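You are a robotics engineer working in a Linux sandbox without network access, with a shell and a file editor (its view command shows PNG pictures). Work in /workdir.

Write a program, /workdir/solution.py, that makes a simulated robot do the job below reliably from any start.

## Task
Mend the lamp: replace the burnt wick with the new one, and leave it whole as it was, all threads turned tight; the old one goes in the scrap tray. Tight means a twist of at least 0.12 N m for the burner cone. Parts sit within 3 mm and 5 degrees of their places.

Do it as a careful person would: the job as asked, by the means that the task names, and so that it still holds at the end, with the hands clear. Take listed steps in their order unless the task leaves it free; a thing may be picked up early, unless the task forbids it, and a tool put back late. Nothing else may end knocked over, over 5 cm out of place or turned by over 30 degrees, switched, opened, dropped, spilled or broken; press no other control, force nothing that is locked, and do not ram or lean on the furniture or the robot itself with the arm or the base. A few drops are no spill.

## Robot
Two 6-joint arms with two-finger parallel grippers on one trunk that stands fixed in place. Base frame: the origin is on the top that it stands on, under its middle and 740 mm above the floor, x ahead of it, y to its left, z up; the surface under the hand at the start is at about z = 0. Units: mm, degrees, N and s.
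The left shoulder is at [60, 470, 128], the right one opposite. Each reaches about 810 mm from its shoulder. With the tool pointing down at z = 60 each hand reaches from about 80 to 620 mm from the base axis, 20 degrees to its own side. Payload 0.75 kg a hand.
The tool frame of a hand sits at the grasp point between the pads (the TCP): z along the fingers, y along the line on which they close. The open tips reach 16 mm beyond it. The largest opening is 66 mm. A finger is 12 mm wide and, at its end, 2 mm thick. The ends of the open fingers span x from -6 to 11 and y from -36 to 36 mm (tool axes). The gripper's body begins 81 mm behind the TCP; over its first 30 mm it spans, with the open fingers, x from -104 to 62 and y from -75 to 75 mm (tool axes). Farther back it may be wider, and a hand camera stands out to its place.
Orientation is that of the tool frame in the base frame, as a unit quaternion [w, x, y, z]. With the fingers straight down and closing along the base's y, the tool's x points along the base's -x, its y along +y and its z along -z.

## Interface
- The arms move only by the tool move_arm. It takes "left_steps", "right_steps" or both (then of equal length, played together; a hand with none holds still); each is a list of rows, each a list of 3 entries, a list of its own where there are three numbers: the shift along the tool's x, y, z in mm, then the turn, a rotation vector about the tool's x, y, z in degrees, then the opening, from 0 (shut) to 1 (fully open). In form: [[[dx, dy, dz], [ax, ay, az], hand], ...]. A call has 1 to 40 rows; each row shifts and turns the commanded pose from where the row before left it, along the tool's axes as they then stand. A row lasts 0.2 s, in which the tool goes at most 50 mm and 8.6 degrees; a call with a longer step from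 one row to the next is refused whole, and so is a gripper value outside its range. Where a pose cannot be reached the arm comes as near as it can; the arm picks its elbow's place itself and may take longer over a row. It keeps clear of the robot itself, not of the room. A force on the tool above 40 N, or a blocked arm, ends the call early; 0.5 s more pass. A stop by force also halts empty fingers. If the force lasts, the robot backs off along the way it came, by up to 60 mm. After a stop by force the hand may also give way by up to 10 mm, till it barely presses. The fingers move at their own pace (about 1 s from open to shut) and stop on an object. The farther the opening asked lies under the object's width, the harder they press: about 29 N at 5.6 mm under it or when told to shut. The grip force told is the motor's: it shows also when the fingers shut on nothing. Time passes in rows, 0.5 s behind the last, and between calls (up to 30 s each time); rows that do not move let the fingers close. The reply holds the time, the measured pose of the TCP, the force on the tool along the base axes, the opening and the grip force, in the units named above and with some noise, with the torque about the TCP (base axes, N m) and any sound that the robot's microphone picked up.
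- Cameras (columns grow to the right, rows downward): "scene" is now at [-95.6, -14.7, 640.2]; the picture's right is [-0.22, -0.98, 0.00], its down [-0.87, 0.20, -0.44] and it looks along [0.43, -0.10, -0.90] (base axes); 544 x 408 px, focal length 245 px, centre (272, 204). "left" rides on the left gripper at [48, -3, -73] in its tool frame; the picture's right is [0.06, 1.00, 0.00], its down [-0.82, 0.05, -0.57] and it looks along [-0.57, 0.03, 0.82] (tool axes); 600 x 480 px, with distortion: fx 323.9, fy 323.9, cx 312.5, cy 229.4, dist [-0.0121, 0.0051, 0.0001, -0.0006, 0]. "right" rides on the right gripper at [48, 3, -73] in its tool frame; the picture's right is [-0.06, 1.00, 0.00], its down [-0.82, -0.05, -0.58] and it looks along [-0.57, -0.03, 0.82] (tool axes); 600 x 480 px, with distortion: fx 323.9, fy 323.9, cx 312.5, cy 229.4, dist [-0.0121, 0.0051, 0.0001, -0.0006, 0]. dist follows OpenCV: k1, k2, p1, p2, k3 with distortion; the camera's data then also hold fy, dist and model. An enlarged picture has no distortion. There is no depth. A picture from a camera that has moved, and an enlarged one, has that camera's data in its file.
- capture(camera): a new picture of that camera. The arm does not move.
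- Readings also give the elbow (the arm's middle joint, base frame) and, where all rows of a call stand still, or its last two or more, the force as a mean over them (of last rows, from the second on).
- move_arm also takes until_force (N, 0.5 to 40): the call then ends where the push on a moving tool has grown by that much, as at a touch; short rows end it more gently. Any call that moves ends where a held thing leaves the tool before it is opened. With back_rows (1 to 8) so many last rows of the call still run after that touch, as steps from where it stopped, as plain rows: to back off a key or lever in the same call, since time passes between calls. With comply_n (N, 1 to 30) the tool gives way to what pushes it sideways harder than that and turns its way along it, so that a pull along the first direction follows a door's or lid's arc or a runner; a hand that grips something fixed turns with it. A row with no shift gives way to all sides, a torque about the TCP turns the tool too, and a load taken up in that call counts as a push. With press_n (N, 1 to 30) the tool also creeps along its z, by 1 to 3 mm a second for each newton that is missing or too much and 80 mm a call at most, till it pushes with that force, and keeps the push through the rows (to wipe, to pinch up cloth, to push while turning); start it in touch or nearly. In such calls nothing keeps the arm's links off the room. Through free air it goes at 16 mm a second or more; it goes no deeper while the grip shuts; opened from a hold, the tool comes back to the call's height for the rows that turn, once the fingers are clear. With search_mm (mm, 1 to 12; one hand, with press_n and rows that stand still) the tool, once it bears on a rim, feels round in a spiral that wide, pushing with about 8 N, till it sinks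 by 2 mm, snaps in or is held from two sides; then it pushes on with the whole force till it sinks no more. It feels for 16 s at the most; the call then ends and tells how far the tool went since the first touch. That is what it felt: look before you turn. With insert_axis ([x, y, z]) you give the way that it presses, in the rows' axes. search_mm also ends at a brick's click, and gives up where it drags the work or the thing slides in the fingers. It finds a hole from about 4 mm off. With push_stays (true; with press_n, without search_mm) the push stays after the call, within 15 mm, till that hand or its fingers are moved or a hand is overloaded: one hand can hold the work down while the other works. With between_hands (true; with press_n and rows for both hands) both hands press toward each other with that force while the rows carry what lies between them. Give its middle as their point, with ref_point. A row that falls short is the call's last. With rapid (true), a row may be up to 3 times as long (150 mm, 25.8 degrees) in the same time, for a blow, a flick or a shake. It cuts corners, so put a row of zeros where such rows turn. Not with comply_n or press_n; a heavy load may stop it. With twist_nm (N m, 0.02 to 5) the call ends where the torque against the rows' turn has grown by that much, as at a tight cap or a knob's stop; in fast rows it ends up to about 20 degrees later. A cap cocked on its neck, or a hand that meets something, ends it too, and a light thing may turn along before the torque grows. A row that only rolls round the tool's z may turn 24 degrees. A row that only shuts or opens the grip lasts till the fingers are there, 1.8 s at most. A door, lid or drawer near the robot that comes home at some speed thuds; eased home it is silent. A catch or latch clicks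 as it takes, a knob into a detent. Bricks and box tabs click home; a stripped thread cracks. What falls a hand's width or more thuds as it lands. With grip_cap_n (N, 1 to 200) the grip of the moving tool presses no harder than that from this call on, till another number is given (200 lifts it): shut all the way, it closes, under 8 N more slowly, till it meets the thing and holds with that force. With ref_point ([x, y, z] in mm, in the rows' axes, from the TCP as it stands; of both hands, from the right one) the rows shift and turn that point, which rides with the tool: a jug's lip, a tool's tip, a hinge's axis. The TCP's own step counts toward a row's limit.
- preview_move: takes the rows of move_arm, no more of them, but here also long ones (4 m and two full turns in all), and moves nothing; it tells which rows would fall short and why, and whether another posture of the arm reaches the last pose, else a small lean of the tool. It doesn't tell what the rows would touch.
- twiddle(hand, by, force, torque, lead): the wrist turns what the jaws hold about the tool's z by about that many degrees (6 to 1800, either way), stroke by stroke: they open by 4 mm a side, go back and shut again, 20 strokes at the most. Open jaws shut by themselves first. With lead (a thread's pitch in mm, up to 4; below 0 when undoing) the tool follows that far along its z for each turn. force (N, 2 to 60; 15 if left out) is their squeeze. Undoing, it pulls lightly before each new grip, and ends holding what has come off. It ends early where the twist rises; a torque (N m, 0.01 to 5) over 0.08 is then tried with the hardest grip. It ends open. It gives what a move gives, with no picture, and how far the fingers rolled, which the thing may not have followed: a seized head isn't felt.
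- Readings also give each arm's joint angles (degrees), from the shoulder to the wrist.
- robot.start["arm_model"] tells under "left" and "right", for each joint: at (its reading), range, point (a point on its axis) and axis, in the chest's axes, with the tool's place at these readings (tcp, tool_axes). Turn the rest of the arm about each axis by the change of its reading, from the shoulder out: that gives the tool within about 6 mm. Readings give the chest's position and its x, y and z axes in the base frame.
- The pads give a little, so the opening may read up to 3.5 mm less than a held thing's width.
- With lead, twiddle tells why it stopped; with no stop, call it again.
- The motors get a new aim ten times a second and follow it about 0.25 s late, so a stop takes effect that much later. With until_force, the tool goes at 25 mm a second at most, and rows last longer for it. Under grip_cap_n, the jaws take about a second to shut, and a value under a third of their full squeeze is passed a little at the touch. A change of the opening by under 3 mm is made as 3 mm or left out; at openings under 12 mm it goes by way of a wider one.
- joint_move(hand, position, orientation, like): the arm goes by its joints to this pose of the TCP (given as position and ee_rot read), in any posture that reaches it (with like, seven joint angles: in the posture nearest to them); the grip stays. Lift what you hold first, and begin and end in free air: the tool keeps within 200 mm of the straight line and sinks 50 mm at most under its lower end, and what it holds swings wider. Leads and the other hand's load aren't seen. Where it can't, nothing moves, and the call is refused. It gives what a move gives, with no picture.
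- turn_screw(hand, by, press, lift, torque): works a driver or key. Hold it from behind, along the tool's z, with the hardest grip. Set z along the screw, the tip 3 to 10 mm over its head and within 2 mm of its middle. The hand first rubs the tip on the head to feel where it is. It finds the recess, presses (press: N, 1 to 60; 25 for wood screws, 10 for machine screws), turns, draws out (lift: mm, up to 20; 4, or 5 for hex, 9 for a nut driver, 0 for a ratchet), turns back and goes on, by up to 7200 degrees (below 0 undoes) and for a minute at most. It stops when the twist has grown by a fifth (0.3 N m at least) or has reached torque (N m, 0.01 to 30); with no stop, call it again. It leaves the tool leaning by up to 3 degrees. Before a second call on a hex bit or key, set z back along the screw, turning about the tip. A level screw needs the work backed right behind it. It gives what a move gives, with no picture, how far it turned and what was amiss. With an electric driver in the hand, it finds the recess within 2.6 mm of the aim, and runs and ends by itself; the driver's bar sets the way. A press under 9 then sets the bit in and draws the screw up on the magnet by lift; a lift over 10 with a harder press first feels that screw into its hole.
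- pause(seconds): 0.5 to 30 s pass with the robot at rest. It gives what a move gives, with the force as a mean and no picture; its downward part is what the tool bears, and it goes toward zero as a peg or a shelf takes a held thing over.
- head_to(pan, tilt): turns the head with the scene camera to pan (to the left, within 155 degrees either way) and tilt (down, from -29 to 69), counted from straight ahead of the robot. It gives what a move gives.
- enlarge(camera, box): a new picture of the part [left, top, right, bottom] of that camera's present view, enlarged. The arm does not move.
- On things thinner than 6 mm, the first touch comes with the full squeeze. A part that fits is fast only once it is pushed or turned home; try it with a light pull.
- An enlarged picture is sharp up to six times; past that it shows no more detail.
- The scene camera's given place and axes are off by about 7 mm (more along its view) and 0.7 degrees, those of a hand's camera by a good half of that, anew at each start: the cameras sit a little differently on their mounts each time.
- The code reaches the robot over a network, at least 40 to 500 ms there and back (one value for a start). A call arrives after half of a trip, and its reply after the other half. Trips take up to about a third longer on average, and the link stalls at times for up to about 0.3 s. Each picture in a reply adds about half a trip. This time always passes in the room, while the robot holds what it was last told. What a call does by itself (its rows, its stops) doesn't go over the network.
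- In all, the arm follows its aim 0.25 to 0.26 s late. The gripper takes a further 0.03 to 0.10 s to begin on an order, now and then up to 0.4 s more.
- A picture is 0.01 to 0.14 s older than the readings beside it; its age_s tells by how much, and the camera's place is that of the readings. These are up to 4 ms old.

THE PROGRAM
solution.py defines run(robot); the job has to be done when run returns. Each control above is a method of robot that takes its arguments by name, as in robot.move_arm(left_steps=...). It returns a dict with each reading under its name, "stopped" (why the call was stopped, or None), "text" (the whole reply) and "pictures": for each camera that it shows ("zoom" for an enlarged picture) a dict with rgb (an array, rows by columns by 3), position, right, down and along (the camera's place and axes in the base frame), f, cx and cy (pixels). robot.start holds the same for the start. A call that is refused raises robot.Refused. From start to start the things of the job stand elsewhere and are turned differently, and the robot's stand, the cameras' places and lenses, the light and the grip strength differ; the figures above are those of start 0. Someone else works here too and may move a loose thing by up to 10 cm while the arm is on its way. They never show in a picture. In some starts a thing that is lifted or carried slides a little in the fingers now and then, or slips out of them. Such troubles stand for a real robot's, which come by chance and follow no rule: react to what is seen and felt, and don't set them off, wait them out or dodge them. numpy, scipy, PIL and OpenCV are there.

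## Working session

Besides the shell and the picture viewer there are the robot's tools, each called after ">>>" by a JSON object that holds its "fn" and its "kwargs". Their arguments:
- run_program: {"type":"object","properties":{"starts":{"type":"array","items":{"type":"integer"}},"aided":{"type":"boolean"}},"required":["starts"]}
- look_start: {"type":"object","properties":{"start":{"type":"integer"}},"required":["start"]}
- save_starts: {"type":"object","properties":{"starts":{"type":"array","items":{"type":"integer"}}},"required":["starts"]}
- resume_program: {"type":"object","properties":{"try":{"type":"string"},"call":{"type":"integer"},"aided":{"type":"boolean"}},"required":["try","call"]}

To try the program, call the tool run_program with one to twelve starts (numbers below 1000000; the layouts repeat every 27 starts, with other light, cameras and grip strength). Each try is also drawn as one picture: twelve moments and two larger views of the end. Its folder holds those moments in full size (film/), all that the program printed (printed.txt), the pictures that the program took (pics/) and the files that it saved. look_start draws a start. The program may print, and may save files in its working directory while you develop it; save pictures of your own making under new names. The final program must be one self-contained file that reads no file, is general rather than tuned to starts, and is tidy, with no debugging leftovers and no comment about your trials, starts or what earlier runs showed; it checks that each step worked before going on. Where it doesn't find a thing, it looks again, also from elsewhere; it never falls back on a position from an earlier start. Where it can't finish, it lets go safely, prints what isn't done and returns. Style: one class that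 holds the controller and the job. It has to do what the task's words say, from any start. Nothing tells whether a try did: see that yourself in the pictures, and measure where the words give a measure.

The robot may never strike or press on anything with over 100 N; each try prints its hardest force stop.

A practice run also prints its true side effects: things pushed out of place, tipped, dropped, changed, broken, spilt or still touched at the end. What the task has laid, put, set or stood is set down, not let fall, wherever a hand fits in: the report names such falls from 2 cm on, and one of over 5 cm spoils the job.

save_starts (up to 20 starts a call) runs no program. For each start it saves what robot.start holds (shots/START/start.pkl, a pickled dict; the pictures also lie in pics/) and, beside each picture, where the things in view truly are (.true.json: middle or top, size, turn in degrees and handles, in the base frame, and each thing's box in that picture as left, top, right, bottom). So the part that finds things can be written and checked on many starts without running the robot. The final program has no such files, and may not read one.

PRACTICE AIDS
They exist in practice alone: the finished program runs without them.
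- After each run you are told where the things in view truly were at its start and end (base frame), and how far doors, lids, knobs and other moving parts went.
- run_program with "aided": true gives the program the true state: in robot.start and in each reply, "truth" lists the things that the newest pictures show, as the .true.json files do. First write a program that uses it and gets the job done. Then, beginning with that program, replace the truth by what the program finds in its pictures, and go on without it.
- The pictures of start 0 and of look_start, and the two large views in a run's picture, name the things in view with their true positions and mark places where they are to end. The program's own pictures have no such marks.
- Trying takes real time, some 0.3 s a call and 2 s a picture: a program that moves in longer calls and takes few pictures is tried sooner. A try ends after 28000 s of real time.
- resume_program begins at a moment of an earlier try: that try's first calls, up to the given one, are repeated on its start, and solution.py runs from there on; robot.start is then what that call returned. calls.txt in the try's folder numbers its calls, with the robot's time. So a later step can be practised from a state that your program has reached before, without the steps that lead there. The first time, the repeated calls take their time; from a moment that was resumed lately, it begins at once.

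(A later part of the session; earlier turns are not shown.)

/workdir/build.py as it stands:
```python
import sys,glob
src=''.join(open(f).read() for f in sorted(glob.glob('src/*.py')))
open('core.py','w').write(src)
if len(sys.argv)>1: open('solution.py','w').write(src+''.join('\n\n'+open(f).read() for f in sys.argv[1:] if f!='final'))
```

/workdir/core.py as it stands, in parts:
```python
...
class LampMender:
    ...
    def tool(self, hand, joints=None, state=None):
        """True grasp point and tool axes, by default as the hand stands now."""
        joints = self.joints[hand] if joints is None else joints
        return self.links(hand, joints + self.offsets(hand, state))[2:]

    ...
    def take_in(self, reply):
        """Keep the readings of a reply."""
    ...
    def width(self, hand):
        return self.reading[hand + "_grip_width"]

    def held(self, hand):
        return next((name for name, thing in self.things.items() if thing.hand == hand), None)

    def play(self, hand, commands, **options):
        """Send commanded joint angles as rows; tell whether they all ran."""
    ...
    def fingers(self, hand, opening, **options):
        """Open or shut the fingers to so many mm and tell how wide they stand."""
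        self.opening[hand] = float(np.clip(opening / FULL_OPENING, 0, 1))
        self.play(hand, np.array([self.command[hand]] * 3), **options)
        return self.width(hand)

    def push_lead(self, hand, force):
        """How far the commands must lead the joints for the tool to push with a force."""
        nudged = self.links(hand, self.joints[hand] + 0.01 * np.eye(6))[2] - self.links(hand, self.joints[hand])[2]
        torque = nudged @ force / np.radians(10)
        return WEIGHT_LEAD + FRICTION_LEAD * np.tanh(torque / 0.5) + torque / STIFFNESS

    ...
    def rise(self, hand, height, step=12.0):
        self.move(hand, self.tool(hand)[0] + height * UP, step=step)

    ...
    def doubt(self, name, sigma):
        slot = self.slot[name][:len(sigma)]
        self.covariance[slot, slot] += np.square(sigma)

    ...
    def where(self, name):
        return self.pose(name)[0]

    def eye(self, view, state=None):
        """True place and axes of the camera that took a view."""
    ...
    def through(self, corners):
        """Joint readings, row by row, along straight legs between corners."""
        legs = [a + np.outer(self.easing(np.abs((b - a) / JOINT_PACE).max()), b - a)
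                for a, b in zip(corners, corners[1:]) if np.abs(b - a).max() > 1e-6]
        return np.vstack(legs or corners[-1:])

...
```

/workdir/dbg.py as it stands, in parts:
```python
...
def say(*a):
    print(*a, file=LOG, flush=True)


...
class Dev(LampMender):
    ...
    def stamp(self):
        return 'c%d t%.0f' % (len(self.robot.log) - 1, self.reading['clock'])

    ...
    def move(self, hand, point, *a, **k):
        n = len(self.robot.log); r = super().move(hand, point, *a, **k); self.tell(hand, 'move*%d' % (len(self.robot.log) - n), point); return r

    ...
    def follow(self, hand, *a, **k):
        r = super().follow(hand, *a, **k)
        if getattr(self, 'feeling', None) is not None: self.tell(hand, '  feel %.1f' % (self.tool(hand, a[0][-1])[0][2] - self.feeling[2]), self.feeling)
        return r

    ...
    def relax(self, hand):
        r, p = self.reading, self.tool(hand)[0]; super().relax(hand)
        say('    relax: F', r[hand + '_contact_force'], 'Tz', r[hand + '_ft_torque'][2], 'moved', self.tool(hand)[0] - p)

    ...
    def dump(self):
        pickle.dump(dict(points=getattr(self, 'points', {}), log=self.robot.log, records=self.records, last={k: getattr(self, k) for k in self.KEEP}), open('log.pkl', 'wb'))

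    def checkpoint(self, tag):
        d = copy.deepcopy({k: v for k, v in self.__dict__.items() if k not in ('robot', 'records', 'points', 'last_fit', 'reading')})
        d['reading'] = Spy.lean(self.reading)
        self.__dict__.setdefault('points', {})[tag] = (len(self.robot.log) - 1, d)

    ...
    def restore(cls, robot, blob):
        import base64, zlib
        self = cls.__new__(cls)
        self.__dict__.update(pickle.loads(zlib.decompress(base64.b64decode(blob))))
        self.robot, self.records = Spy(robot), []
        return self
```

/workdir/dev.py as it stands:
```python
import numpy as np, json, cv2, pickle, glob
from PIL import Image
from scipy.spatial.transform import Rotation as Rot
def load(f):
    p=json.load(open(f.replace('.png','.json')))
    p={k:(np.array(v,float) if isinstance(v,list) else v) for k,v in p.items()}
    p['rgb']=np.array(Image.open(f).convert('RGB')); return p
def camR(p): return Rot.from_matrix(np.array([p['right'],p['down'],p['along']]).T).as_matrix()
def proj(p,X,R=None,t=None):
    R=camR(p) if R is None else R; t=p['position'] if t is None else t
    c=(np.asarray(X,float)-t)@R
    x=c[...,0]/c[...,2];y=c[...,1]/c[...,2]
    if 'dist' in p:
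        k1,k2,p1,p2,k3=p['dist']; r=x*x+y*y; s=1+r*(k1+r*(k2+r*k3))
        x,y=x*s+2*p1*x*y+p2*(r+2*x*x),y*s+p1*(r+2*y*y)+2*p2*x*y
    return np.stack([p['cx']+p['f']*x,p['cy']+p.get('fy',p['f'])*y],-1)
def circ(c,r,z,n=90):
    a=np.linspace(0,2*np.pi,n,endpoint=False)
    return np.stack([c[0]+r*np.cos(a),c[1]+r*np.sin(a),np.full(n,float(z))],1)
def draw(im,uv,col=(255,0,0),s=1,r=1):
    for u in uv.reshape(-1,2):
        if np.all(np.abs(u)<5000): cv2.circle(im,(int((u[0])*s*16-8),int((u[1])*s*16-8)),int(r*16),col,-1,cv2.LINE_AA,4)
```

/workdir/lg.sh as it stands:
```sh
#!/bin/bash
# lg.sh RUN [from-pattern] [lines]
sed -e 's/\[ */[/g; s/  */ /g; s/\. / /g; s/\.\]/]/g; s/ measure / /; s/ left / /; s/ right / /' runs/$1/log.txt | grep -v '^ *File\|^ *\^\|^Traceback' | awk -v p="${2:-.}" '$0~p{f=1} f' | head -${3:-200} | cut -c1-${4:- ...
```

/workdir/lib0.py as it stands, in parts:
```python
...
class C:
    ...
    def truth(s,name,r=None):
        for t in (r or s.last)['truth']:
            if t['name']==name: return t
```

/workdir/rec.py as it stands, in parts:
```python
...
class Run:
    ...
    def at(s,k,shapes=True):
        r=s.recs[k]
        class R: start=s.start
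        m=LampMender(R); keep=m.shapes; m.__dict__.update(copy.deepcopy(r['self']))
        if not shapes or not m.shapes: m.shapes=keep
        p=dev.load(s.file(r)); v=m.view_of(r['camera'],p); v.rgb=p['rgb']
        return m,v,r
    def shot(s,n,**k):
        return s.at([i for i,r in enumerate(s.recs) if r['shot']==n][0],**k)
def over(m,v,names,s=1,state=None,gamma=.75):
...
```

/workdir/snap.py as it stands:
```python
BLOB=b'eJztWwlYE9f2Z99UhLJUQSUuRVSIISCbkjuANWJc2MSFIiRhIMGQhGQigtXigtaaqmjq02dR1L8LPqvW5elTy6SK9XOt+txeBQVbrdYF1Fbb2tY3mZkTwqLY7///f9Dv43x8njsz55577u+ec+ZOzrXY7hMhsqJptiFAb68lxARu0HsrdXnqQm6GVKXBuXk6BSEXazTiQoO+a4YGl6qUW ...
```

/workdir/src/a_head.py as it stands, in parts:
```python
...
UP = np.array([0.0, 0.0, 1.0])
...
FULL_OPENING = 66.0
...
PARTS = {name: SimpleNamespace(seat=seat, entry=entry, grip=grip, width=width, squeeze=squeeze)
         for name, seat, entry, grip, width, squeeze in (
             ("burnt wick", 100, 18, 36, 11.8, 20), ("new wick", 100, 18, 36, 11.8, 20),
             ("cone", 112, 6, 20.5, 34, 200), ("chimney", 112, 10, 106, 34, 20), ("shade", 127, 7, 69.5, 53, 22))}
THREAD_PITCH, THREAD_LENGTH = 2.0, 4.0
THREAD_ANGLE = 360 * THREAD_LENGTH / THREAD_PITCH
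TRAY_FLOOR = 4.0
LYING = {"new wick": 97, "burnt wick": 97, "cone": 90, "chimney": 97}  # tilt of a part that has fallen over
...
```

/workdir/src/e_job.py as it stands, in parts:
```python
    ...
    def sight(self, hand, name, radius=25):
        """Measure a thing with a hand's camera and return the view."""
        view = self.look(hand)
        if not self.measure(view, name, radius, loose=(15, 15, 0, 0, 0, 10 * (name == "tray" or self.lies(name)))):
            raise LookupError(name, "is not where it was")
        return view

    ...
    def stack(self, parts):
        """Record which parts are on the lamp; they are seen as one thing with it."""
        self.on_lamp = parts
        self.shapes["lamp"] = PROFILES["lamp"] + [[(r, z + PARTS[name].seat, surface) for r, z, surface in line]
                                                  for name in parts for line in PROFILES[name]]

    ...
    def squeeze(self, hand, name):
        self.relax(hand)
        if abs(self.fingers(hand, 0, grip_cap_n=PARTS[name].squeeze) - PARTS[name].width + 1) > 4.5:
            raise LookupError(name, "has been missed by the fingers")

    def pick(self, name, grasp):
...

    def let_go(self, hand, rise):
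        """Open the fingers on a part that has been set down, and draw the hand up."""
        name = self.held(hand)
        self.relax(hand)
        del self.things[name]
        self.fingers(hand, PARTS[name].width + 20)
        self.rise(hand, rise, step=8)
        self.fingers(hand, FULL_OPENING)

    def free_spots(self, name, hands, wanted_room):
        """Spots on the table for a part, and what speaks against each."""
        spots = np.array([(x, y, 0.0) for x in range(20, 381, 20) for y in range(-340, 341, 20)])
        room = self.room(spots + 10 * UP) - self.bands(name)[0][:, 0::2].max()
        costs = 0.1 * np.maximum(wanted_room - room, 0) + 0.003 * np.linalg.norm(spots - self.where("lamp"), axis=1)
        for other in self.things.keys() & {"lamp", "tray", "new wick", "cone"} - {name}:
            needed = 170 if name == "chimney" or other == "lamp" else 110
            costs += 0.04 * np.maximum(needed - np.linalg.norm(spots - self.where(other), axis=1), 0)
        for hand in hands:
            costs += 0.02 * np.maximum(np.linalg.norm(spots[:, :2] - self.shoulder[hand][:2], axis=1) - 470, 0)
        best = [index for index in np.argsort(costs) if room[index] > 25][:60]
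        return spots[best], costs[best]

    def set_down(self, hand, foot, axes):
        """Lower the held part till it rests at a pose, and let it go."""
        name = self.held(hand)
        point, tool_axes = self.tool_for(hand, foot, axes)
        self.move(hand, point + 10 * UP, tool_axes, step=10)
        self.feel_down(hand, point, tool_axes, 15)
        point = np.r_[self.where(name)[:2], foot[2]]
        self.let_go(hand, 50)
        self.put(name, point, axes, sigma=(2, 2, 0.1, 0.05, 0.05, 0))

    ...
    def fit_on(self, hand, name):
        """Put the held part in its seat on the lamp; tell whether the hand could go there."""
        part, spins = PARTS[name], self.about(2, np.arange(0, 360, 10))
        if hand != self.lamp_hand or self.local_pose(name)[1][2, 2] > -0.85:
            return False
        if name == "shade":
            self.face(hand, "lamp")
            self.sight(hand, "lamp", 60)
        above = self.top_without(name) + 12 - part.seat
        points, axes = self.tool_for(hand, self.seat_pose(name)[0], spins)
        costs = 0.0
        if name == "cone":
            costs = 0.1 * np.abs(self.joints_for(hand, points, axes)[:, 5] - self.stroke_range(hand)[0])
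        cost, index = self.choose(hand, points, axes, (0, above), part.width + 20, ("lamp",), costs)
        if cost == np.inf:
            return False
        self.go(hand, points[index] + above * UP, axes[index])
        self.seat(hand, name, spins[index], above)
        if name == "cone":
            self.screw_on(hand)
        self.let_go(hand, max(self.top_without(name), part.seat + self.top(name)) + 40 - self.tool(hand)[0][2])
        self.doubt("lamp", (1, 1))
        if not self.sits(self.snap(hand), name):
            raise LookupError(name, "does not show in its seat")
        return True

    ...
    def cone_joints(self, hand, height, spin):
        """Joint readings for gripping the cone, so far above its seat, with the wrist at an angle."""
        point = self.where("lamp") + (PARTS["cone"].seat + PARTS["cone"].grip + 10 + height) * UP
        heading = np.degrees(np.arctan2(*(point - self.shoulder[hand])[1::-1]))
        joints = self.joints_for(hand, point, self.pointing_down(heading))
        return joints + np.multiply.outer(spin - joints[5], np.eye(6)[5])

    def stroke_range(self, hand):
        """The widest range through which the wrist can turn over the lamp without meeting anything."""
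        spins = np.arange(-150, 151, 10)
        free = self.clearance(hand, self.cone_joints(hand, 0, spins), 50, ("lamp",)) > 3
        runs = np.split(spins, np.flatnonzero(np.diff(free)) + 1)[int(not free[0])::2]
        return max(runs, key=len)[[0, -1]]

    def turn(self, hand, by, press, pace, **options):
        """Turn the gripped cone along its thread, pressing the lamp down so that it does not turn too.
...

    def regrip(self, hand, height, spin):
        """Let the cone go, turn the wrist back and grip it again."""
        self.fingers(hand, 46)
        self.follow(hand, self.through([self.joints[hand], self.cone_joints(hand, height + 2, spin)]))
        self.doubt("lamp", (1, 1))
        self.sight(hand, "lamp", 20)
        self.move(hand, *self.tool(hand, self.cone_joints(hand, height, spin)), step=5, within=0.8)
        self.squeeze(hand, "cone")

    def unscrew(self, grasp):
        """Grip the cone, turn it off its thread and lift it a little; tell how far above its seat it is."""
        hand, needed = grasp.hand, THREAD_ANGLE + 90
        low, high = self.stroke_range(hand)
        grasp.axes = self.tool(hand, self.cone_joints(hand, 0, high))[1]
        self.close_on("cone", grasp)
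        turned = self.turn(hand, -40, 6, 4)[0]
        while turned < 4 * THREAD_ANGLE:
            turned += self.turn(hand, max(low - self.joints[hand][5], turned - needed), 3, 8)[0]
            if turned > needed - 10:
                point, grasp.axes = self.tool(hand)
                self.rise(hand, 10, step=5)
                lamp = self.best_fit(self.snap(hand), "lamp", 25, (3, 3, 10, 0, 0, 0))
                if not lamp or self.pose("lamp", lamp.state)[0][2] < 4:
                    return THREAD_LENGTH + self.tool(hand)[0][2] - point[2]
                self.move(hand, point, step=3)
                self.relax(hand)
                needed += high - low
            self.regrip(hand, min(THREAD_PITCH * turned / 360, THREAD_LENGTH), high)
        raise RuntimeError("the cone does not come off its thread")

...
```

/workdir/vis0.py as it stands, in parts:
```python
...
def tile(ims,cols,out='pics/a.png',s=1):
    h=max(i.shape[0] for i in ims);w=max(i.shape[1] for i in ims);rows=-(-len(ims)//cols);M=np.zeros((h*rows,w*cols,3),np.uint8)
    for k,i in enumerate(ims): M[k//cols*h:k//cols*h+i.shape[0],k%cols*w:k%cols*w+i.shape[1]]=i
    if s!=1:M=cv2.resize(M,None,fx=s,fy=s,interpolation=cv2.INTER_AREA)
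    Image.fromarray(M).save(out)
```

```bash
cd /workdir && ./lg.sh 017_start2 'cone lamp' 75 200; echo; ./lg.sh 017_start1 'cone lamp' 75 200 | tail -45
```

```text
===== c211 t348 cone lamp
 grasp 1.3 z [0.0, -0.0, -1.0] hover 40 lift 40
 c214 t359 travel tcp [255 342.2 72.3] err [-3.2 0.5 1.8] F [1.5, 0.8, 6.9] Tz -0.01 w 65.9 q [-33 -15 138 0 57 -112]
 c215 t359 shot 40 rec 103 cone ok m0.67 q0.67 s1 [257.6 342.1 0 ] d[-0.5 0.4 0 ] true [255 344] z0 tilt 0 yaw 34.0
 c216 t360 move*1 tcp [257.9 341.8 69.4] err [0.3 -0.3 -1.1] F [-7.8, 5.6, 0.6] Tz 0.07 w 65.9 q [-33 -15 138 1 57 -112]
 c217 t360 shot 41 rec 105 cone ok m0.67 q0.67 s0 [257.6 342.1 0 ] d[-0 -0 -0] true [255 344] z0 tilt 0 yaw 34.0
 c220 t365 move*2 tcp [256.9 342.2 29.6] err [-0.8 0.1 -0.9] F [-8.9, 4.2, 1.0] Tz 0.04 w 58.3 q [-33 -9 142 1 47 -112]
 c221 t365 shot 42 rec 107 cone ok m0.54 q0.54 s0 [257.5 342.1 -0 ] d[-0.1 0 -0 ] true [255 344] z0 tilt 0 yaw 34.0
 relax: F [-8.9, 4.2, 1.0] Tz 0.04 moved [-0.2 -0.1 0.1]
 c223 t368 squeeze 33.4 tcp [256.4 341.7 30 ] F [2.9, -2.3, -0.2] Tz -0.01 w 32.0 q [-33 -9 142 0 47 -111]
 c224 t370 move*1 tcp [256.7 341.7 70 ] err [0.4 -0 -0 ] F [-0.3, 0.4, -9.6] Tz 0.02 w 32.0 q [-33 -15 138 0 57 -111]
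 choose 1.2 [99 140.2 142 ] z [-0.0, -0.0, -1.0]
 c225 t374 travel tcp [101.2 140.1 191.1] err [2.1 -0.1 -3 ] F [0.0, 10.3, -4.1] Tz -0.04 w 32.0 q [-83 -5 103 1 82 -152]
 c226 t374 shot 43 rec 109 cone ok m0.52 q0.52 s0 [101.5 141.1 161.2] d[-0.2 0.1 -0.1] inhand [-0.9 0.1 29.9] rot [-0.1 0.2] true [101 143] z161 tilt 1 yaw 26.0
 c226 t374 shot 43 rec 110 lamp ok m0.64 q0.64 s1 [99.2 140.2 0 ] d[-0 -0.6 0 ] true [98 142] z0 tilt 0 yaw -147.0
 c227 t376 move*1 tcp [98.1 138.8 193.8] err [-0.8 -0.5 -0.1] F [0.5, 1.2, -7.7] Tz -0.01 w 32.0 q [-84 -5 103 1 83 -152]
 c228 t378 move*1 tcp [98.6 139.4 160.7] err [-0.3 0.1 0.7] F [-0.6, -1.7, 6.0] Tz 0.06 w 32.0 q [-83 -4 108 0 76 -152]
 c229 t378 shot 44 rec 112 cone ok m0.60 q0.60 s0 [98.8 140 131 ] d[0.1 -0 -0.2] inhand [-0.8 0.1 29.7] rot [-0 0.2] true [98 142] z131 tilt 0 yaw 26.0
 c229 t378 shot 44 rec 113 lamp ok m0.68 q0.68 s0 [99.3 140.2 0 ] d[0.1 -0 -0 ] true [98 142] z0 tilt 0 yaw -147.0
 c232 t382 move*3 tcp [99.7 139.4 154.7] err [0.6 -0.1 -0 ] F [-0.5, 2.5, -7.6] Tz 0.02 w 32.0 q [-83 -3 108 1 75 -152]
 c233 t383 feel 6.5 tcp [97.5 138.7 150.8] err [-1.5 -0.8 5.1] F [2.4, -10.8, 3.4] Tz -0.06 w 32.0 q [-84 -3 109 1 74 -153]
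 c234 t384 feel 4.0 tcp [98.4 139.8 149.3] err [-0.7 0.3 3.6] F [0.4, -11.9, 3.3] Tz 0.01 w 32.0 q [-83 -3 109 0 74 -152]
 c235 t385 feel 1.5 tcp [99.5 139.7 148 ] err [0.4 0.2 2.3] F [-1.2, -3.1, 5.2] Tz 0.02 w 32.0 q [-83 -3 110 0 74 -152]
 c236 t386 feel -1.0 tcp [99 139.2 146 ] err [-0.1 -0.3 0.3] F [0.4, -0.6, 7.6] Tz 0.06 w 32.0 q [-83 -3 110 1 73 -152]
 c237 t386 feel -3.5 tcp [99 139.1 145.9] err [-0.1 -0.4 0.2] F [-0.6, -1.5, 17.8] Tz 0.06 w 32.0 q [-83 -3 110 1 73 -152]
 relax: F [-0.6, -1.5, 17.8] Tz 0.06 moved [0.2 0.4 0.1]
 relax: F [-0.1, -6.3, 12.6] Tz 0.06 moved [-0 0.7 -0 ]
 c242 t407 turn 302 (4, 5) {'twist_nm': 0.1} -> 302 True tcp [100 140.7 143.9] F [-1.3, 4.3, -6.3] Tz -0.02 w 32.0 q [-83 -3 110 1 74 150]
 true [98 144] z0 tilt 0 yaw -148.0 | true [98 144] z115 tilt 0 yaw 84.0
 c247 t419 shot 46 rec 115 lamp ok m0.63 q0.63 s0 [99.3 141.8 0 ] d[0 1.5 -0 ] true [98 144] z0 tilt 0 yaw -148.0
 c252 t424 move*5 tcp [99.3 141.9 143.9] err [-0 0.1 -0.9] F [2.2, -11.7, 0.3] Tz -0.04 w 46.1 q [-83 -4 111 0 73 -150]
 relax: F [2.2, -11.7, 0.3] Tz -0.04 moved [-0.3 0 0.1]
 c254 t427 squeeze 33.2 tcp [98.9 141.9 144.1] F [-0.2, 3.3, 0.0] Tz -0.01 w 32.4 q [-83 -4 111 0 73 -150]
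 relax: F [-1.0, -0.8, 5.8] Tz 0.01 moved [0.2 0.6 -0.1]
 c258 t445 turn 300 (4, 5) {'twist_nm': 0.1} -> 300 True tcp [98.7 143.1 141.5] F [-0.9, 6.0, -3.3] Tz -0.04 w 32.0 q [-83 -3 111 1 73 150]
 true [98 146] z0 tilt 0 yaw -149.0 | true [98 146] z113 tilt 0 yaw 144.0
 c263 t456 shot 48 rec 117 lamp NO m0.12 q0.12 s0 [99.3 141.8 0 ] d[0 0 0] true [126 152] z0 tilt 0 yaw 40.0
 #### recover lamp NoneType: None
 c265 t462 move*1 tcp [100.9 141.2 287.6] err [-1.4 0.9 -1.5] F [-1.1, 9.5, -9.2] Tz 0.02 w 65.9 q [-83 -5 85 0 100 -149]
 c267 t468 travel tcp [228.3 410 361.3] err [-1 1.5 1.3] F [6.3, -3.5, 7.7] Tz -0.01 w 65.9 q [-20 -28 91 1 117 1]
 c269 t471 travel tcp [207.9 366.6 359.6] err [0.4 -0.2 -0.4] F [-3.9, 4.8, -10.1] Tz -0.05 w 65.9 q [-35 -28 91 1 117 1]
 c271 t473 travel tcp [133.3 308.1 361.8] err [-2.9 1.3 1.8] F [1.9, 0.0, -8.6] Tz -0.07 w 65.9 q [-65 -29 91 0 118 1]
 c273 t476 travel tcp [63.2 288.6 357.5] err [3.1 -1.4 -2.5] F [1.4, 0.3, 4.5] Tz -0.02 w 65.9 q [-90 -28 91 1 117 2]
 c276 t480 travel tcp [139.9 -308.2 359.3] err [3.7 -1.3 -0.7] F [-1.2, -4.8, -8.7] Tz -0.01 w 65.9 q [64 -28 91 0 117 -2]
 c278 t482 travel tcp [58.3 -290.7 361.7] err [-1.8 -0.7 1.7] F [1.2, 1.8, -5.1] Tz -0.06 w 65.9 q [90 -28 91 1 117 -1]
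 search lamp 13s [(np.float64(0.92), [118.0, 145.0, 0.0]), (np.float64(0.92), [120.0, 160.0, -0.0]), (np.float64(0.38), [413.0, 305.0, 0.0]), (np.float64(0.33), [89.0, 37.0, 0.0])]
 c280 t482 shot 49 rec 124 lamp ok m0.50 q0.50 s1 [122.4 143.6 0 ] d[4.4 -1.8 0 ] true [119 149] z0 tilt 0 yaw 34.0
 c280 t482 shot 50 rec 125 lamp ok m0.51 q0.51 s2 [119.5 145.6 0 ] d[-2.9 2 0 ] true [119 149] z0 tilt 0 yaw 34.0
 c280 t482 shot 51 rec 126 lamp ok m0.54 q0.54 s1 [118.5 146.3 0 ] d[-1 0.7 0 ] true [119 149] z0 tilt 0 yaw 34.0
 c280 t482 shot 52 rec 127 lamp NO m0.40 q0.40 s1 [118.5 146.3 0 ] d[0 0 0] true [119 149] z0 tilt 0 yaw 34.0
 c280 t482 shot 53 rec 128 lamp NO m0.42 q0.42 s1 [118.5 146.3 0 ] d[0 0 0] true [119 149] z0 tilt 0 yaw 34.0
 c280 t482 shot 54 rec 129 scene lamp ok m0.54 q0.57 s12 [119.6 148.2 0 ] d[1 1.9 0 ] true [119 149] z0 tilt 0 yaw 34.0
 grasp 0.0 z [0.0, -0.0, -1.0] hover 42 lift 52
 c282 t499 travel tcp [231.1 -406.8 358.8] err [1.9 1.6 -1.2] F [-1.0, 1.2, 5.8] Tz 0.01 w 65.9 q [20 -28 91 0 116 -1]
 c283 t504 travel tcp [117.7 149 184.6] err [-1.8 0.7 -0.4] F [-0.2, -2.9, 5.6] Tz 0.01 w 65.9 q [-80 -5 105 0 81 150]
 c284 t504 shot 55 rec 131 lamp ok m0.68 q0.68 s0 [119.6 148.3 0 ] d[0 0.1 -0 ] true [119 149] z0 tilt 0 yaw 34.0
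 c286 t506 move*2 tcp [119.2 147.5 184.5] err [-0.4 -0.8 -0.5] F [1.9, -11.9, 4.1] Tz -0.03 w 65.9 q [-80 -5 105 0 81 150]
 c287 t506 shot 56 rec 133 lamp ok m0.67 q0.67 s0 [119.6 148.3 0 ] d[0 0 0] true [119 149] z0 tilt 0 yaw 34.0
 c293 t514 move*5 tcp [120.5 148.4 141.9] err [0.9 0.1 -0.7] F [-0.9, -0.2, -2.4] Tz 0.03 w 57.6 q [-80 -3 111 1 73 150]
 c294 t514 shot 57 rec 135 lamp ok m0.62 q0.63 s1 [119.6 148.3 0 ] d[-0 -0 0] true [119 149] z0 tilt 0 yaw 34.0
 relax: F [-0.9, -0.2, -2.4] Tz 0.03 moved [-0.8 -0.3 0.2]
 c296 t517 squeeze 32.8 tcp [120.2 147.9 141.7] F [-0.1, -3.9, 3.5] Tz 0.04 w 32.0 q [-80 -3 111 1 73 150]
 relax: F [0.9, -0.3, 16.2] Tz -0.1 moved [0 -0 0]
 c299 t522 turn -40 (6, 4) {} -> 39 True tcp [119.9 148 140.9] F [-0.3, 1.8, 0.9] Tz 0.06 w 32.0 q [-80 -3 111 0 73 111]
 true [119 149] z0 tilt 0 yaw 34.0 | true [119 149] z113 tilt 0 yaw 8.0
 relax: F [-0.3, -0.1, 16.3] Tz -0.11 moved [0 -0 0]
 c303 t531 turn -261 (3, 8) {} -> 260 True tcp [119.9 148 141.6] F [0.9, -2.3, 7.0] Tz 0.0 w 32.0 q [-79 -3 111 0 73 -149]
 true [119 149] z0 tilt 0 yaw 34.0 | true [119 149] z115 tilt 0 yaw -93.0
 c308 t542 shot 60 rec 137 lamp ok m0.61 q0.61 s0 [119.4 148.3 0 ] d[-0.1 0 -0 ] true [119 149] z0 tilt 0 yaw 34.0
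 c310 t545 move*2 tcp [119.3 147.6 144.4] err [-0.2 -0.7 0.2] F [2.3, -7.0, -3.7] Tz -0.05 w 46.1 q [-80 -4 111 1 73 150]
 relax: F [2.3, -7.0, -3.7] Tz -0.05 moved [0 0.7 0.5]
 c312 t547 squeeze 32.7 tcp [119.6 148.4 144.9] F [1.8, -9.0, 8.1] Tz 0.02 w 32.0 q [-80 -4 111 1 73 150]
 relax: F [0.0, -7.0, 16.2] Tz -0.1 moved [-0 0.1 -0 ]
 c315 t558 turn -300 (3, 8) {} -> 299 True tcp [120 149 145.7] F [-0.2, -4.8, 3.0] Tz -0.02 w 32.0 q [-79 -4 111 0 73 -149]
 true [119 149] z0 tilt 0 yaw 34.0 | true [119 149] z116 tilt 0 yaw -153.0

 c281 t460 move*5 tcp [54.8 187.3 144.3] err [1.2 0.3 -0.6] F [-2.2, -10.1, 2.9] Tz -0.01 w 46.0 q [-92 -12 120 1 72 -150]
 relax: F [-2.2, -10.1, 2.9] Tz -0.01 moved [-0.4 -0 0.1]
 c283 t463 squeeze 28.7 tcp [53.8 187.3 144.6] F [-0.7, -0.3, 0.0] Tz 0.04 w 33.1 q [-93 -12 120 1 72 -150]
 relax: F [-0.2, 0.0, 6.1] Tz 0.05 moved [-0.7 1.3 0.2]
 c287 t481 turn 300 (4, 5) {'twist_nm': 0.1} -> 300 True tcp [51.8 189.2 142 ] F [1.2, 5.4, -1.8] Tz -0.06 w 32.9 q [-93 -11 120 1 72 150]
 true [48 191] z0 tilt 0 yaw -102.0 | true [48 191] z113 tilt 0 yaw -153.0
 c292 t492 shot 53 rec 127 lamp ok m0.68 q0.68 s0 [52.2 189.3 0.1] d[-1.4 2.2 -0 ] true [48 192] z0 tilt 0 yaw -102.0
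 c297 t498 move*5 tcp [53 189.4 142.1] err [0.8 0.1 -1.1] F [0.9, -1.4, 4.6] Tz 0.0 w 45.9 q [-93 -12 121 2 71 -150]
 relax: F [0.9, -1.4, 4.6] Tz 0.0 moved [-0.5 -0.5 0 ]
 c299 t500 squeeze 28.2 tcp [52.2 189 142.2] F [0.8, -4.5, -0.4] Tz 0.02 w 32.9 q [-93 -12 120 1 71 -150]
 !! call 301 move_arm | stopped in row 28 (left hand): the torque grew by the amount asked; the commanded pose is now the measured one | joints allow a turn about the tool's z of: [190.0, -160.0] stop
 relax: F [0.2, -1.6, 1.9] Tz -0.18 moved [0 -0.1 0 ]
 c302 t513 turn 300 (4, 5) {'twist_nm': 0.1} -> 135 False tcp [52.1 189.3 141 ] F [0.7, -1.2, 1.6] Tz -0.18 w 32.9 q [-93 -12 121 1 71 -16]
 true [48 192] z0 tilt 0 yaw -102.0 | true [48 192] z112 tilt 0 yaw 72.0
 relax: F [-0.7, -4.0, 12.4] Tz 0.24 moved [0.2 -0 0 ]
 c306 t524 turn 20 (6, 1) {'twist_nm': 0.2} -> 18 True tcp [52.3 190.9 136.5] F [-0.8, 2.9, 0.1] Tz -0.14 w 31.9 q [-93 -12 121 1 71 3]
 true [48 192] z0 tilt 0 yaw -102.0 | true [49 192] z112 tilt 0 yaw 70.0
 !! call 309 move_arm | stopped in row 20 (left hand): the torque grew by the amount asked; the commanded pose is now the measured one | joints allow a turn about the tool's z of: [150.0, -190.0] stop
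 relax: F [1.0, -0.8, 2.3] Tz -0.05 moved [0 0 0]
 c310 t533 turn 20 (6, 1) {'twist_nm': 0.2} -> 16 False tcp [52.8 191.8 134.1] F [0.3, -1.5, 1.7] Tz -0.05 w 32.1 q [-92 -12 122 1 70 19]
 true [48 192] z0 tilt 0 yaw -102.0 | true [48 192] z112 tilt 0 yaw 60.0
 relax: F [0.3, -1.5, 1.7] Tz -0.05 moved [0 0 0.1]
 c314 t543 move*1 tcp [53.5 192.1 184.5] err [0.4 0.5 -7.8] F [-0.2, -2.7, -15.4] Tz 0.03 w 35.5 q [-92 -13 113 1 82 18]
 c316 t549 shot 57 rec 130 lamp NO m0.13 q0.13 s0 [52.2 189.3 0.1] d[0 0 0] true [49 192] z52 tilt 1 yaw -102.0
 c316 t549 shot 57 sits cone False m0.19 q0.28 s4 d[1.6 0 -1.2 0.1 -0.5 0 ] true [49 191] z165 tilt 1 yaw 60.0 | true [49 192] z52 tilt 1 yaw -102.0
 #### recover cone NoneType: None
 c318 t559 move*1 tcp [51.8 191.3 331.8] err [-2.3 0.5 2.9] F [0.3, 10.4, -17.0] Tz -0.01 w 35.5 q [-93 -11 83 1 109 18]
 c321 t569 travel tcp [54.3 203.4 240.4] err [2.1 -0.9 -1.6] F [0.4, -13.7, 0.6] Tz -0.01 w 35.5 q [-93 -17 106 2 91 -3]
 c322 t569 shot 58 rec 133 lamp NO m0.11 q0.11 s0 [52.2 189.3 0.1] d[0 0 0] true [52 204] z105 tilt 1 yaw -81.0
 c322 t569 shot 58 sits cone False m0.16 q0.26 s10 d[2.4 -1 0.6 0.6 0.8 0 ] true [51 203] z218 tilt 1 yaw 80.0 | true [52 204] z105 tilt 1 yaw -81.0
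 c323 t573 travel tcp [229.7 411.1 358.5] err [0.5 2.6 -1.5] F [1.6, -1.7, -14.3] Tz 0.09 w 35.5 q [-19 -28 91 -0 117 0]
 c325 t576 travel tcp [208.6 366.7 361 ] err [1.1 -0.1 1 ] F [-4.9, 5.1, -16.1] Tz -0.03 w 35.5 q [-37 -27 90 2 117 -2]
 c327 t579 travel tcp [133.7 306.6 360.3] err [-2.3 -0.2 0.3] F [4.6, -6.7, 1.0] Tz 0.08 w 35.5 q [-67 -28 91 1 117 -1]
 c329 t581 travel tcp [61.5 290.4 360.1] err [1.5 0.4 0.1] F [1.8, 4.7, -10.6] Tz 0.0 w 35.5 q [-91 -27 91 2 117 -1]
 c332 t585 travel tcp [138.8 -309.3 357.3] err [2.8 -2.4 -2.7] F [-0.4, -3.2, -0.2] Tz 0.01 w 65.8 q [63 -28 91 2 120 -2]
 c334 t587 travel tcp [59.2 -289 360.9] err [-0.8 1 0.9] F [1.3, -6.6, -11.1] Tz -0.04 w 65.8 q [88 -28 90 4 120 -3]
 search cone 8s [(np.float64(0.73), [444.0, 295.0, 0.0]), (np.float64(0.62), [481.0, 594.0, -0.0]), (np.float64(0.6), [282.0, 190.0, 0.0]), (np.float64(0.59), [301.0, 167.0, 0.0])]
 search cone 14s [(np.float64(0.79), [478.0, 292.0, 17.0]), (np.float64(0.78), [297.0, 149.0, 17.0]), (np.float64(0.76), [496.0, 286.0, 17.0]), (np.float64(0.76), [292.0, 149.0, 17.0])]
 c336 t587 shot 59 rec 140 cone NO m0.26 q0.27 s3 [478 292.3 16.7] d[0 0 0] true [60 290] z337 tilt 2 yaw 80.0
 c336 t587 shot 60 rec 141 cone NO m0.25 q0.25 s0 [478 292.3 16.7] d[0 0 0] true [60 290] z337 tilt 2 yaw 80.0
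 c336 t587 shot 61 rec 142 cone NO None [478 292.3 16.7] d[0 0 0] true [60 290] z337 tilt 2 yaw 80.0
 c336 t587 shot 62 rec 143 cone NO m0.14 q0.16 s7 [478 292.3 16.7] d[0 0 0] true [60 290] z337 tilt 2 yaw 80.0
 c336 t587 shot 63 rec 144 cone NO None [478 292.3 16.7] d[0 0 0] true [60 290] z337 tilt 2 yaw 80.0
 c336 t587 shot 64 rec 145 scene cone ok m0.65 q0.65 s0 [477.9 292.7 16.7] d[-0.1 0.4 -0 ] true [60 290] z337 tilt 2 yaw 80.0
 grasp inf z [0.07, 0.05, 1.0] hover 47 lift 47
```

```bash
cd /workdir && cat > t1.py <<'E'
from rec import *
R=Run('017_start2')
ims=[]
for n in (43,46,48,55):
    m,v,r=R.shot(n)
    ims.append(over(m,v,[],1))
tile(ims,2) if 0 else None
import inspect,vis0
print(inspect.getsource(vis0.tile))
E
python3 t1.py; grep -n "" runs/017_start2/calls.txt | sed -n 255,266p | cut -c1-250
```

```text
def tile(ims,cols,out='pics/a.png',s=1):
    h=max(i.shape[0] for i in ims);w=max(i.shape[1] for i in ims);rows=-(-len(ims)//cols);M=np.zeros((h*rows,w*cols,3),np.uint8)
    for k,i in enumerate(ims): M[k//cols*h:k//cols*h+i.shape[0],k%cols*w:k%cols*w+i.shape[1]]=i
    if s!=1:M=cv2.resize(M,None,fx=s,fy=s,interpolation=cv2.INTER_AREA)
    Image.fromarray(M).save(out)

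255:255 427.6 s move_arm
256:256 439.0 s move_arm
257:257 444.2 s move_arm
258:258 445.1 s move_arm
259:259 445.2 s capture
260:260 447.0 s move_arm
261:261 455.6 s move_arm
262:262 456.4 s move_arm
263:263 456.4 s capture
264:264 458.3 s move_arm
265:265 461.9 s move_arm
266:266 463.1 s move_arm
```

```bash
cd /workdir && cat > t1.py <<'E'
from rec import *
R=Run('017_start2')
ims=[]
for n in (43,46,48,55):
    m,v,r=R.shot(n)
    ims.append(over(m,v,[],1))
tile(ims,2)
L=R.L['log']
m,v,r=R.shot(46)
for k in range(257,264):
    x=L[k][2]; m.take_in(x); print(k,L[k][0],m.tool('left')[0],x['left_contact_force'],x['left_ft_torque'],x['left_grip_width'],m.joints['left'])
E
python3 t1.py
```

```text
257 move_arm [ 98.57 142.54 141.5 ] [-1.0, -0.8, 5.8] [-0.32, -0.35, 0.01] 32.0 [-83.36  -3.22 110.74   0.56  73.09 149.96]
258 move_arm [ 98.77 143.14 141.4 ] [-0.9, 6.0, -3.3] [-0.47, 0.02, -0.04] 32.0 [-83.3   -3.22 110.76   0.53  73.23 150.04]Traceback (most recent call last):
  File "/workdir/t1.py", line 11, in <module>
    x=L[k][2]; m.take_in(x); print(k,L[k][0],m.tool('left')[0],x['left_contact_force'],x['left_ft_torque'],x['left_grip_width'],m.joints['left'])
               ~~~~~~~~~^^^
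  File "/workdir/core.py", line 177, in take_in
    w, x, y, z = reply[hand + "_ee_rot"]
                 ~~~~~^^^^^^^^^^^^^^^^^^
KeyError: 'left_ee_rot'
```

View /workdir/pics/a.png

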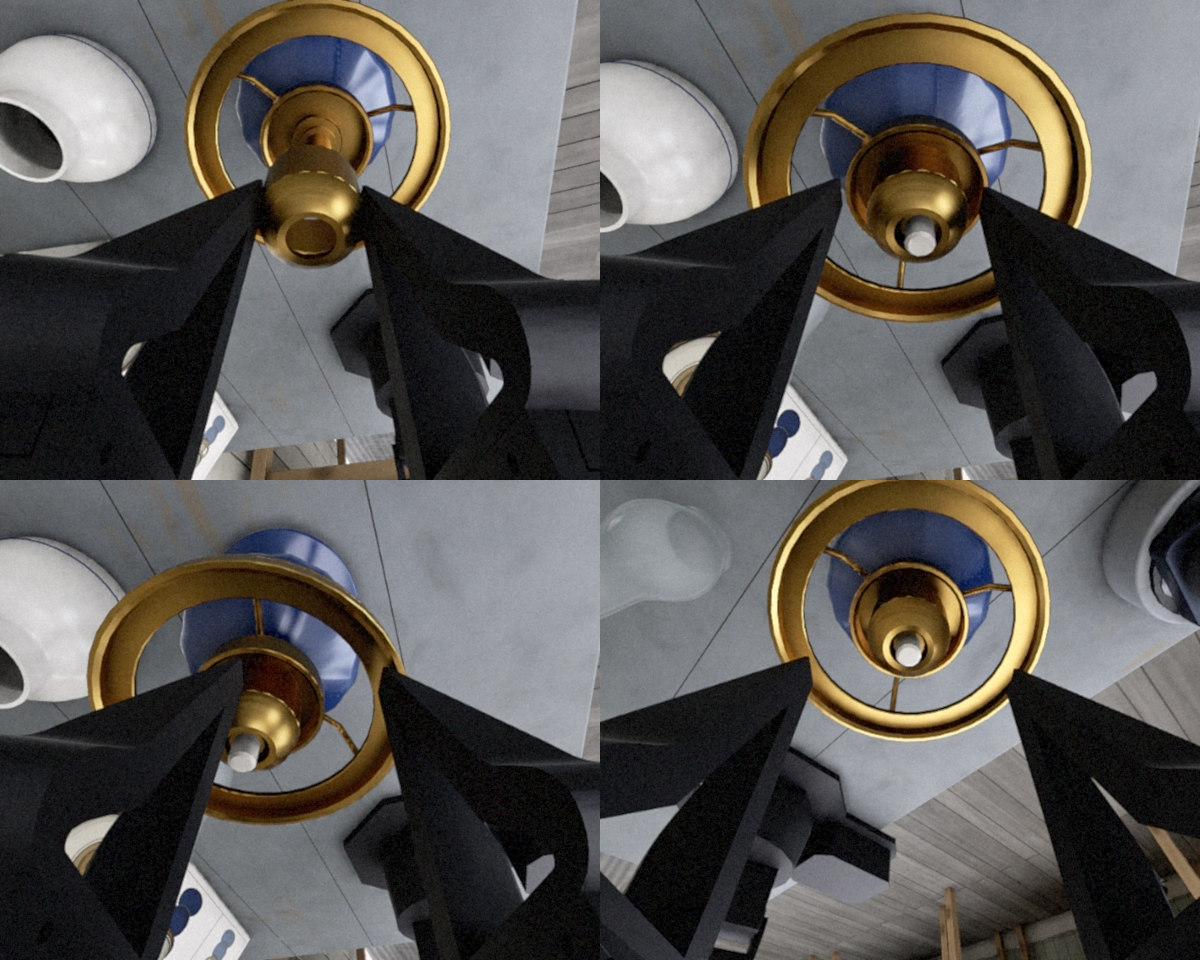

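```bash
cd /workdir && cat > t1.py <<'E'
from rec import *
import sys
R=Run(sys.argv[1])
L=R.L['log']
a,b=int(sys.argv[2]),int(sys.argv[3])
i=max(i for i,r in enumerate(R.recs) if r['call']<=a)
m,v,r=R.at(i)
h=m.lamp_hand
for k in range(a,b):
    x=L[k][2]
    if h+'_ee_rot' not in x: continue
    m.take_in(x); rows=L[k][1].get(h+'_steps',[]); print(k,L[k][0],len(rows),m.tool(h)[0]-m.where('lamp'),x[h+'_contact_force'],x[h+'_ft_torque'],x[h+'_grip_width'],m.joints[h], np.sum([r[0] for r in rows],0))
E
python3 t1.py 017_start2 254 264; python3 t1.py 017_start2 243 252
```

```text
254 move_arm 3 [ -0.32   1.72 143.99] [-0.2, 3.3, 0.0] [-0.23, 0.14, -0.01] 32.4 [ -83.23   -3.5   110.56    0.43   73.15 -149.78] [0. 0. 0.]
255 move_arm 2 [  0.09   1.51 143.19] [1.3, -6.2, 11.1] [0.29, -0.01, 0.08] 32.0 [ -83.16   -3.41  110.61    0.43   73.   -149.72] [-2.94  2.28 10.2 ]
256 move_arm 40 [ -0.62   1.81 141.98] [-1.5, -1.9, 7.8] [-0.01, -0.21, 0.02] 32.0 [-83.26  -3.32 110.75   0.39  72.92  49.96] [ 0.01 -0.    1.1 ]
257 move_arm 21 [ -0.72   2.32 141.47] [-1.0, -0.8, 5.8] [-0.32, -0.35, 0.01] 32.0 [-83.36  -3.22 110.74   0.56  73.09 149.96] [-0.   -0.    0.55]
258 move_arm 2 [ -0.52   2.91 141.37] [-0.9, 6.0, -3.3] [-0.47, 0.02, -0.04] 32.0 [-83.3   -3.22 110.76   0.53  73.23 150.04] [ 2.26  1.55 -9.66]
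260 move_arm 3 [ -0.63   3.02 141.27] [-0.2, -0.7, 0.8] [0.24, 0.09, 0.02] 46.1 [-83.35  -3.18 110.73   0.59  73.31 150.07] [0. 0. 0.]
261 move_arm 40 [  1.57   0.24 148.89] [1.7, -5.6, -3.5] [0.21, 0.05, -0.13] 45.4 [ -83.33   -3.82  109.94    1.12   73.51 -149.82] [ 1.9   1.75 -9.56]
262 move_arm 1 [  1.67   0.24 149.1 ] [1.9, -4.6, -3.2] [0.17, 0.03, -0.06] 45.7 [ -83.32   -3.82  109.91    1.12   73.56 -150.06] [0. 0. 0.]
244 move_arm 3 [  0.8    0.46 143.67] [1.0, -5.4, 2.5] [0.33, 0.1, 0.03] 46.1 [-83.39  -2.89 109.92   0.96  73.74 149.93] [0. 0. 0.]
245 move_arm 40 [  1.32  -1.93 149.81] [-0.1, -4.6, -2.4] [0.16, -0.07, 0.0] 46.1 [ -83.04   -3.3   109.16    0.43   74.08 -149.65] [-0.68  2.13 -8.97]
246 move_arm 1 [  1.32  -2.03 150.01] [0.1, -4.8, -1.5] [0.18, -0.06, -0.03] 46.1 [ -83.04   -3.29  109.11    0.43   74.12 -149.75] [0. 0. 0.]
248 move_arm 5 [  1.02   4.15 142.5 ] [2.5, -12.1, 1.6] [0.31, 0.1, -0.01] 46.1 [ -83.22   -3.71  111.1     0.86   73.02 -149.96] [-6.55  4.42  9.42]
249 move_arm 2 [ -0.9    2.36 145.82] [-0.2, 10.1, -5.4] [-0.38, -0.14, -0.05] 46.1 [ -83.49   -3.74  110.47    0.69   73.48 -150.12] [ 5.54 -0.12  0.57]
250 move_arm 2 [ -0.19   0.75 145.31] [-1.8, 10.4, -3.4] [0.15, -0.07, -0.05] 46.1 [ -83.25   -3.41  110.19    0.43   73.43 -150.11] [ 0.74 -3.31  1.07]
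251 move_arm 2 [  1.62   1.25 144.4 ] [0.4, -11.6, 3.1] [0.34, 0.11, 0.07] 46.1 [ -83.17   -3.45  110.41    0.86   73.19 -150.17] [-4.85  0.36 -2.31]
```

```bash
cd /workdir && python3 - <<'E'
import re
s=open('src/e_job.py').read()
old=s[s.index('    def regrip(self'):s.index('    def unscrew(self')]
new='''    def regrip(self, hand, height, spin):
        """Let the cone go, turn the wrist back well above it and grip it again."""
        self.release(hand, "cone", 30)
        self.follow(hand, self.through([self.joints[hand], self.cone_joints(hand, height + 30, spin)]))
        self.sight(hand, "lamp", 30)
        self.fingers(hand, 54)
        self.move(hand, *self.tool(hand, self.cone_joints(hand, height, spin)), step=6, within=1.2)
        self.squeeze(hand, "cone")

'''
s=s.replace(old,new)
old=s[s.index('    def let_go(self'):s.index('    def free_spots(self')]
new='''    def release(self, hand, name, rise):
        """Open the fingers on a part, draw the hand up and open them fully."""
        self.relax(hand)
        self.things.pop(self.held(hand), None)
        if self.tool(hand)[0][2] < CONE_GRIP_LOW and name == "cone" and name in self.on_lamp:
            self.fingers(hand, PARTS[name].width + 5)
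            self.rise(hand, 8, step=3)
        self.fingers(hand, PARTS[name].width + 18)
        self.rise(hand, rise, step=8)
        self.fingers(hand, FULL_OPENING)

'''
s=s.replace(old,new)
s=s.replace('self.let_go(hand, 50)','self.release(hand, name, 50)').replace('self.let_go(hand, max(','self.release(hand, name, max(')
s=s.replace('''        self.relax(hand)
        return abs(self.joints[hand][5] - start[5]), done''','''        self.relax(hand)
        self.state[self.slot["lamp"][:2]] += (self.tool(hand)[0] - point)[:2]
        self.doubt("lamp", (1, 1))
        return abs(self.joints[hand][5] - start[5]), done''')
open('src/e_job.py','w').write(s)
s=open('src/a_head.py').read()
s=s.replace('TRAY_FLOOR = 4.0','CONE_GRIP_LOW = 140.0  # under this height of the grasp point the fingertips are inside the gallery\nTRAY_FLOOR = 4.0')
open('src/a_head.py','w').write(s)
E
python3 snapf.py 017_start1; python3 snapf.py 017_start1 seated_cone
cat > exp2.py <<'E'
def run(robot):
    m = Dev.restore(robot, BLOB)
    try:
        hand = m.lamp_hand
        low, high = m.stroke_range(hand)
        cone, turned = m.things.pop("cone"), 0.0
        m.stack(m.on_lamp + ["cone"])
        m.relax(hand)
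        while turned < 2.5 * THREAD_ANGLE:
            by = min(high - m.joints[hand][5], 680 - turned)
            angle, free = m.turn(hand, by, 3, 6, twist_nm=0.1)
            turned += angle
            if not free or turned > 670:
                break
            m.regrip(hand, max(THREAD_LENGTH - THREAD_PITCH * turned / 360, 0), low)
        m.checkpoint('near')
        def show(tag):
            r = m.reading
            m.robot.capture(camera=hand)
            print(tag, 'cmd %.1f q6 %.2f' % (m.command[hand][5], m.joints[hand][5]), 'z %.1f' % m.tool(hand)[0][2], 'F', r[hand + '_contact_force'], 'Tz', r[hand + '_ft_torque'][2], 'w', m.width(hand), 'cone', m.robot.truth['burner cone']['yaw'], 'lamp', m.robot.truth['blue lamp base']['yaw'])
        c = m.joints[hand] + m.push_lead(hand, -3 * UP)
        m.play(hand, np.array([c] * 2)); show('press')
        n = 0
        for k in range(45):
            c = c + (4 if n == 0 else 2) * np.eye(6)[5]
            m.play(hand, np.array([c] * 3)); show('fwd')
            n += m.reading[hand + '_ft_torque'][2] > 0.12
            if n > 9: break
        m.checkpoint('tight')
        for k in range(14):
            c = c - 1 * np.eye(6)[5]
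            m.play(hand, np.array([c] * 3)); show('back')
    except Exception as e:
        say(traceback.format_exc()); print('FAILED', m.stamp(), repr(e))
    finally:
        m.dump()
E
python3 build.py dbg.py snap.py exp2.py
```

```text
{'shade>table': 13, 'chimney>table': 41, 'cone>table': 65, 'burntwick>tray': 129, 'newwick>lamp': 188, 'seat_newwick': 203, 'seated_newwick': 227, 'cone>lamp': 232, 'seat_cone': 248, 'seated_cone': 266}
call 266
```

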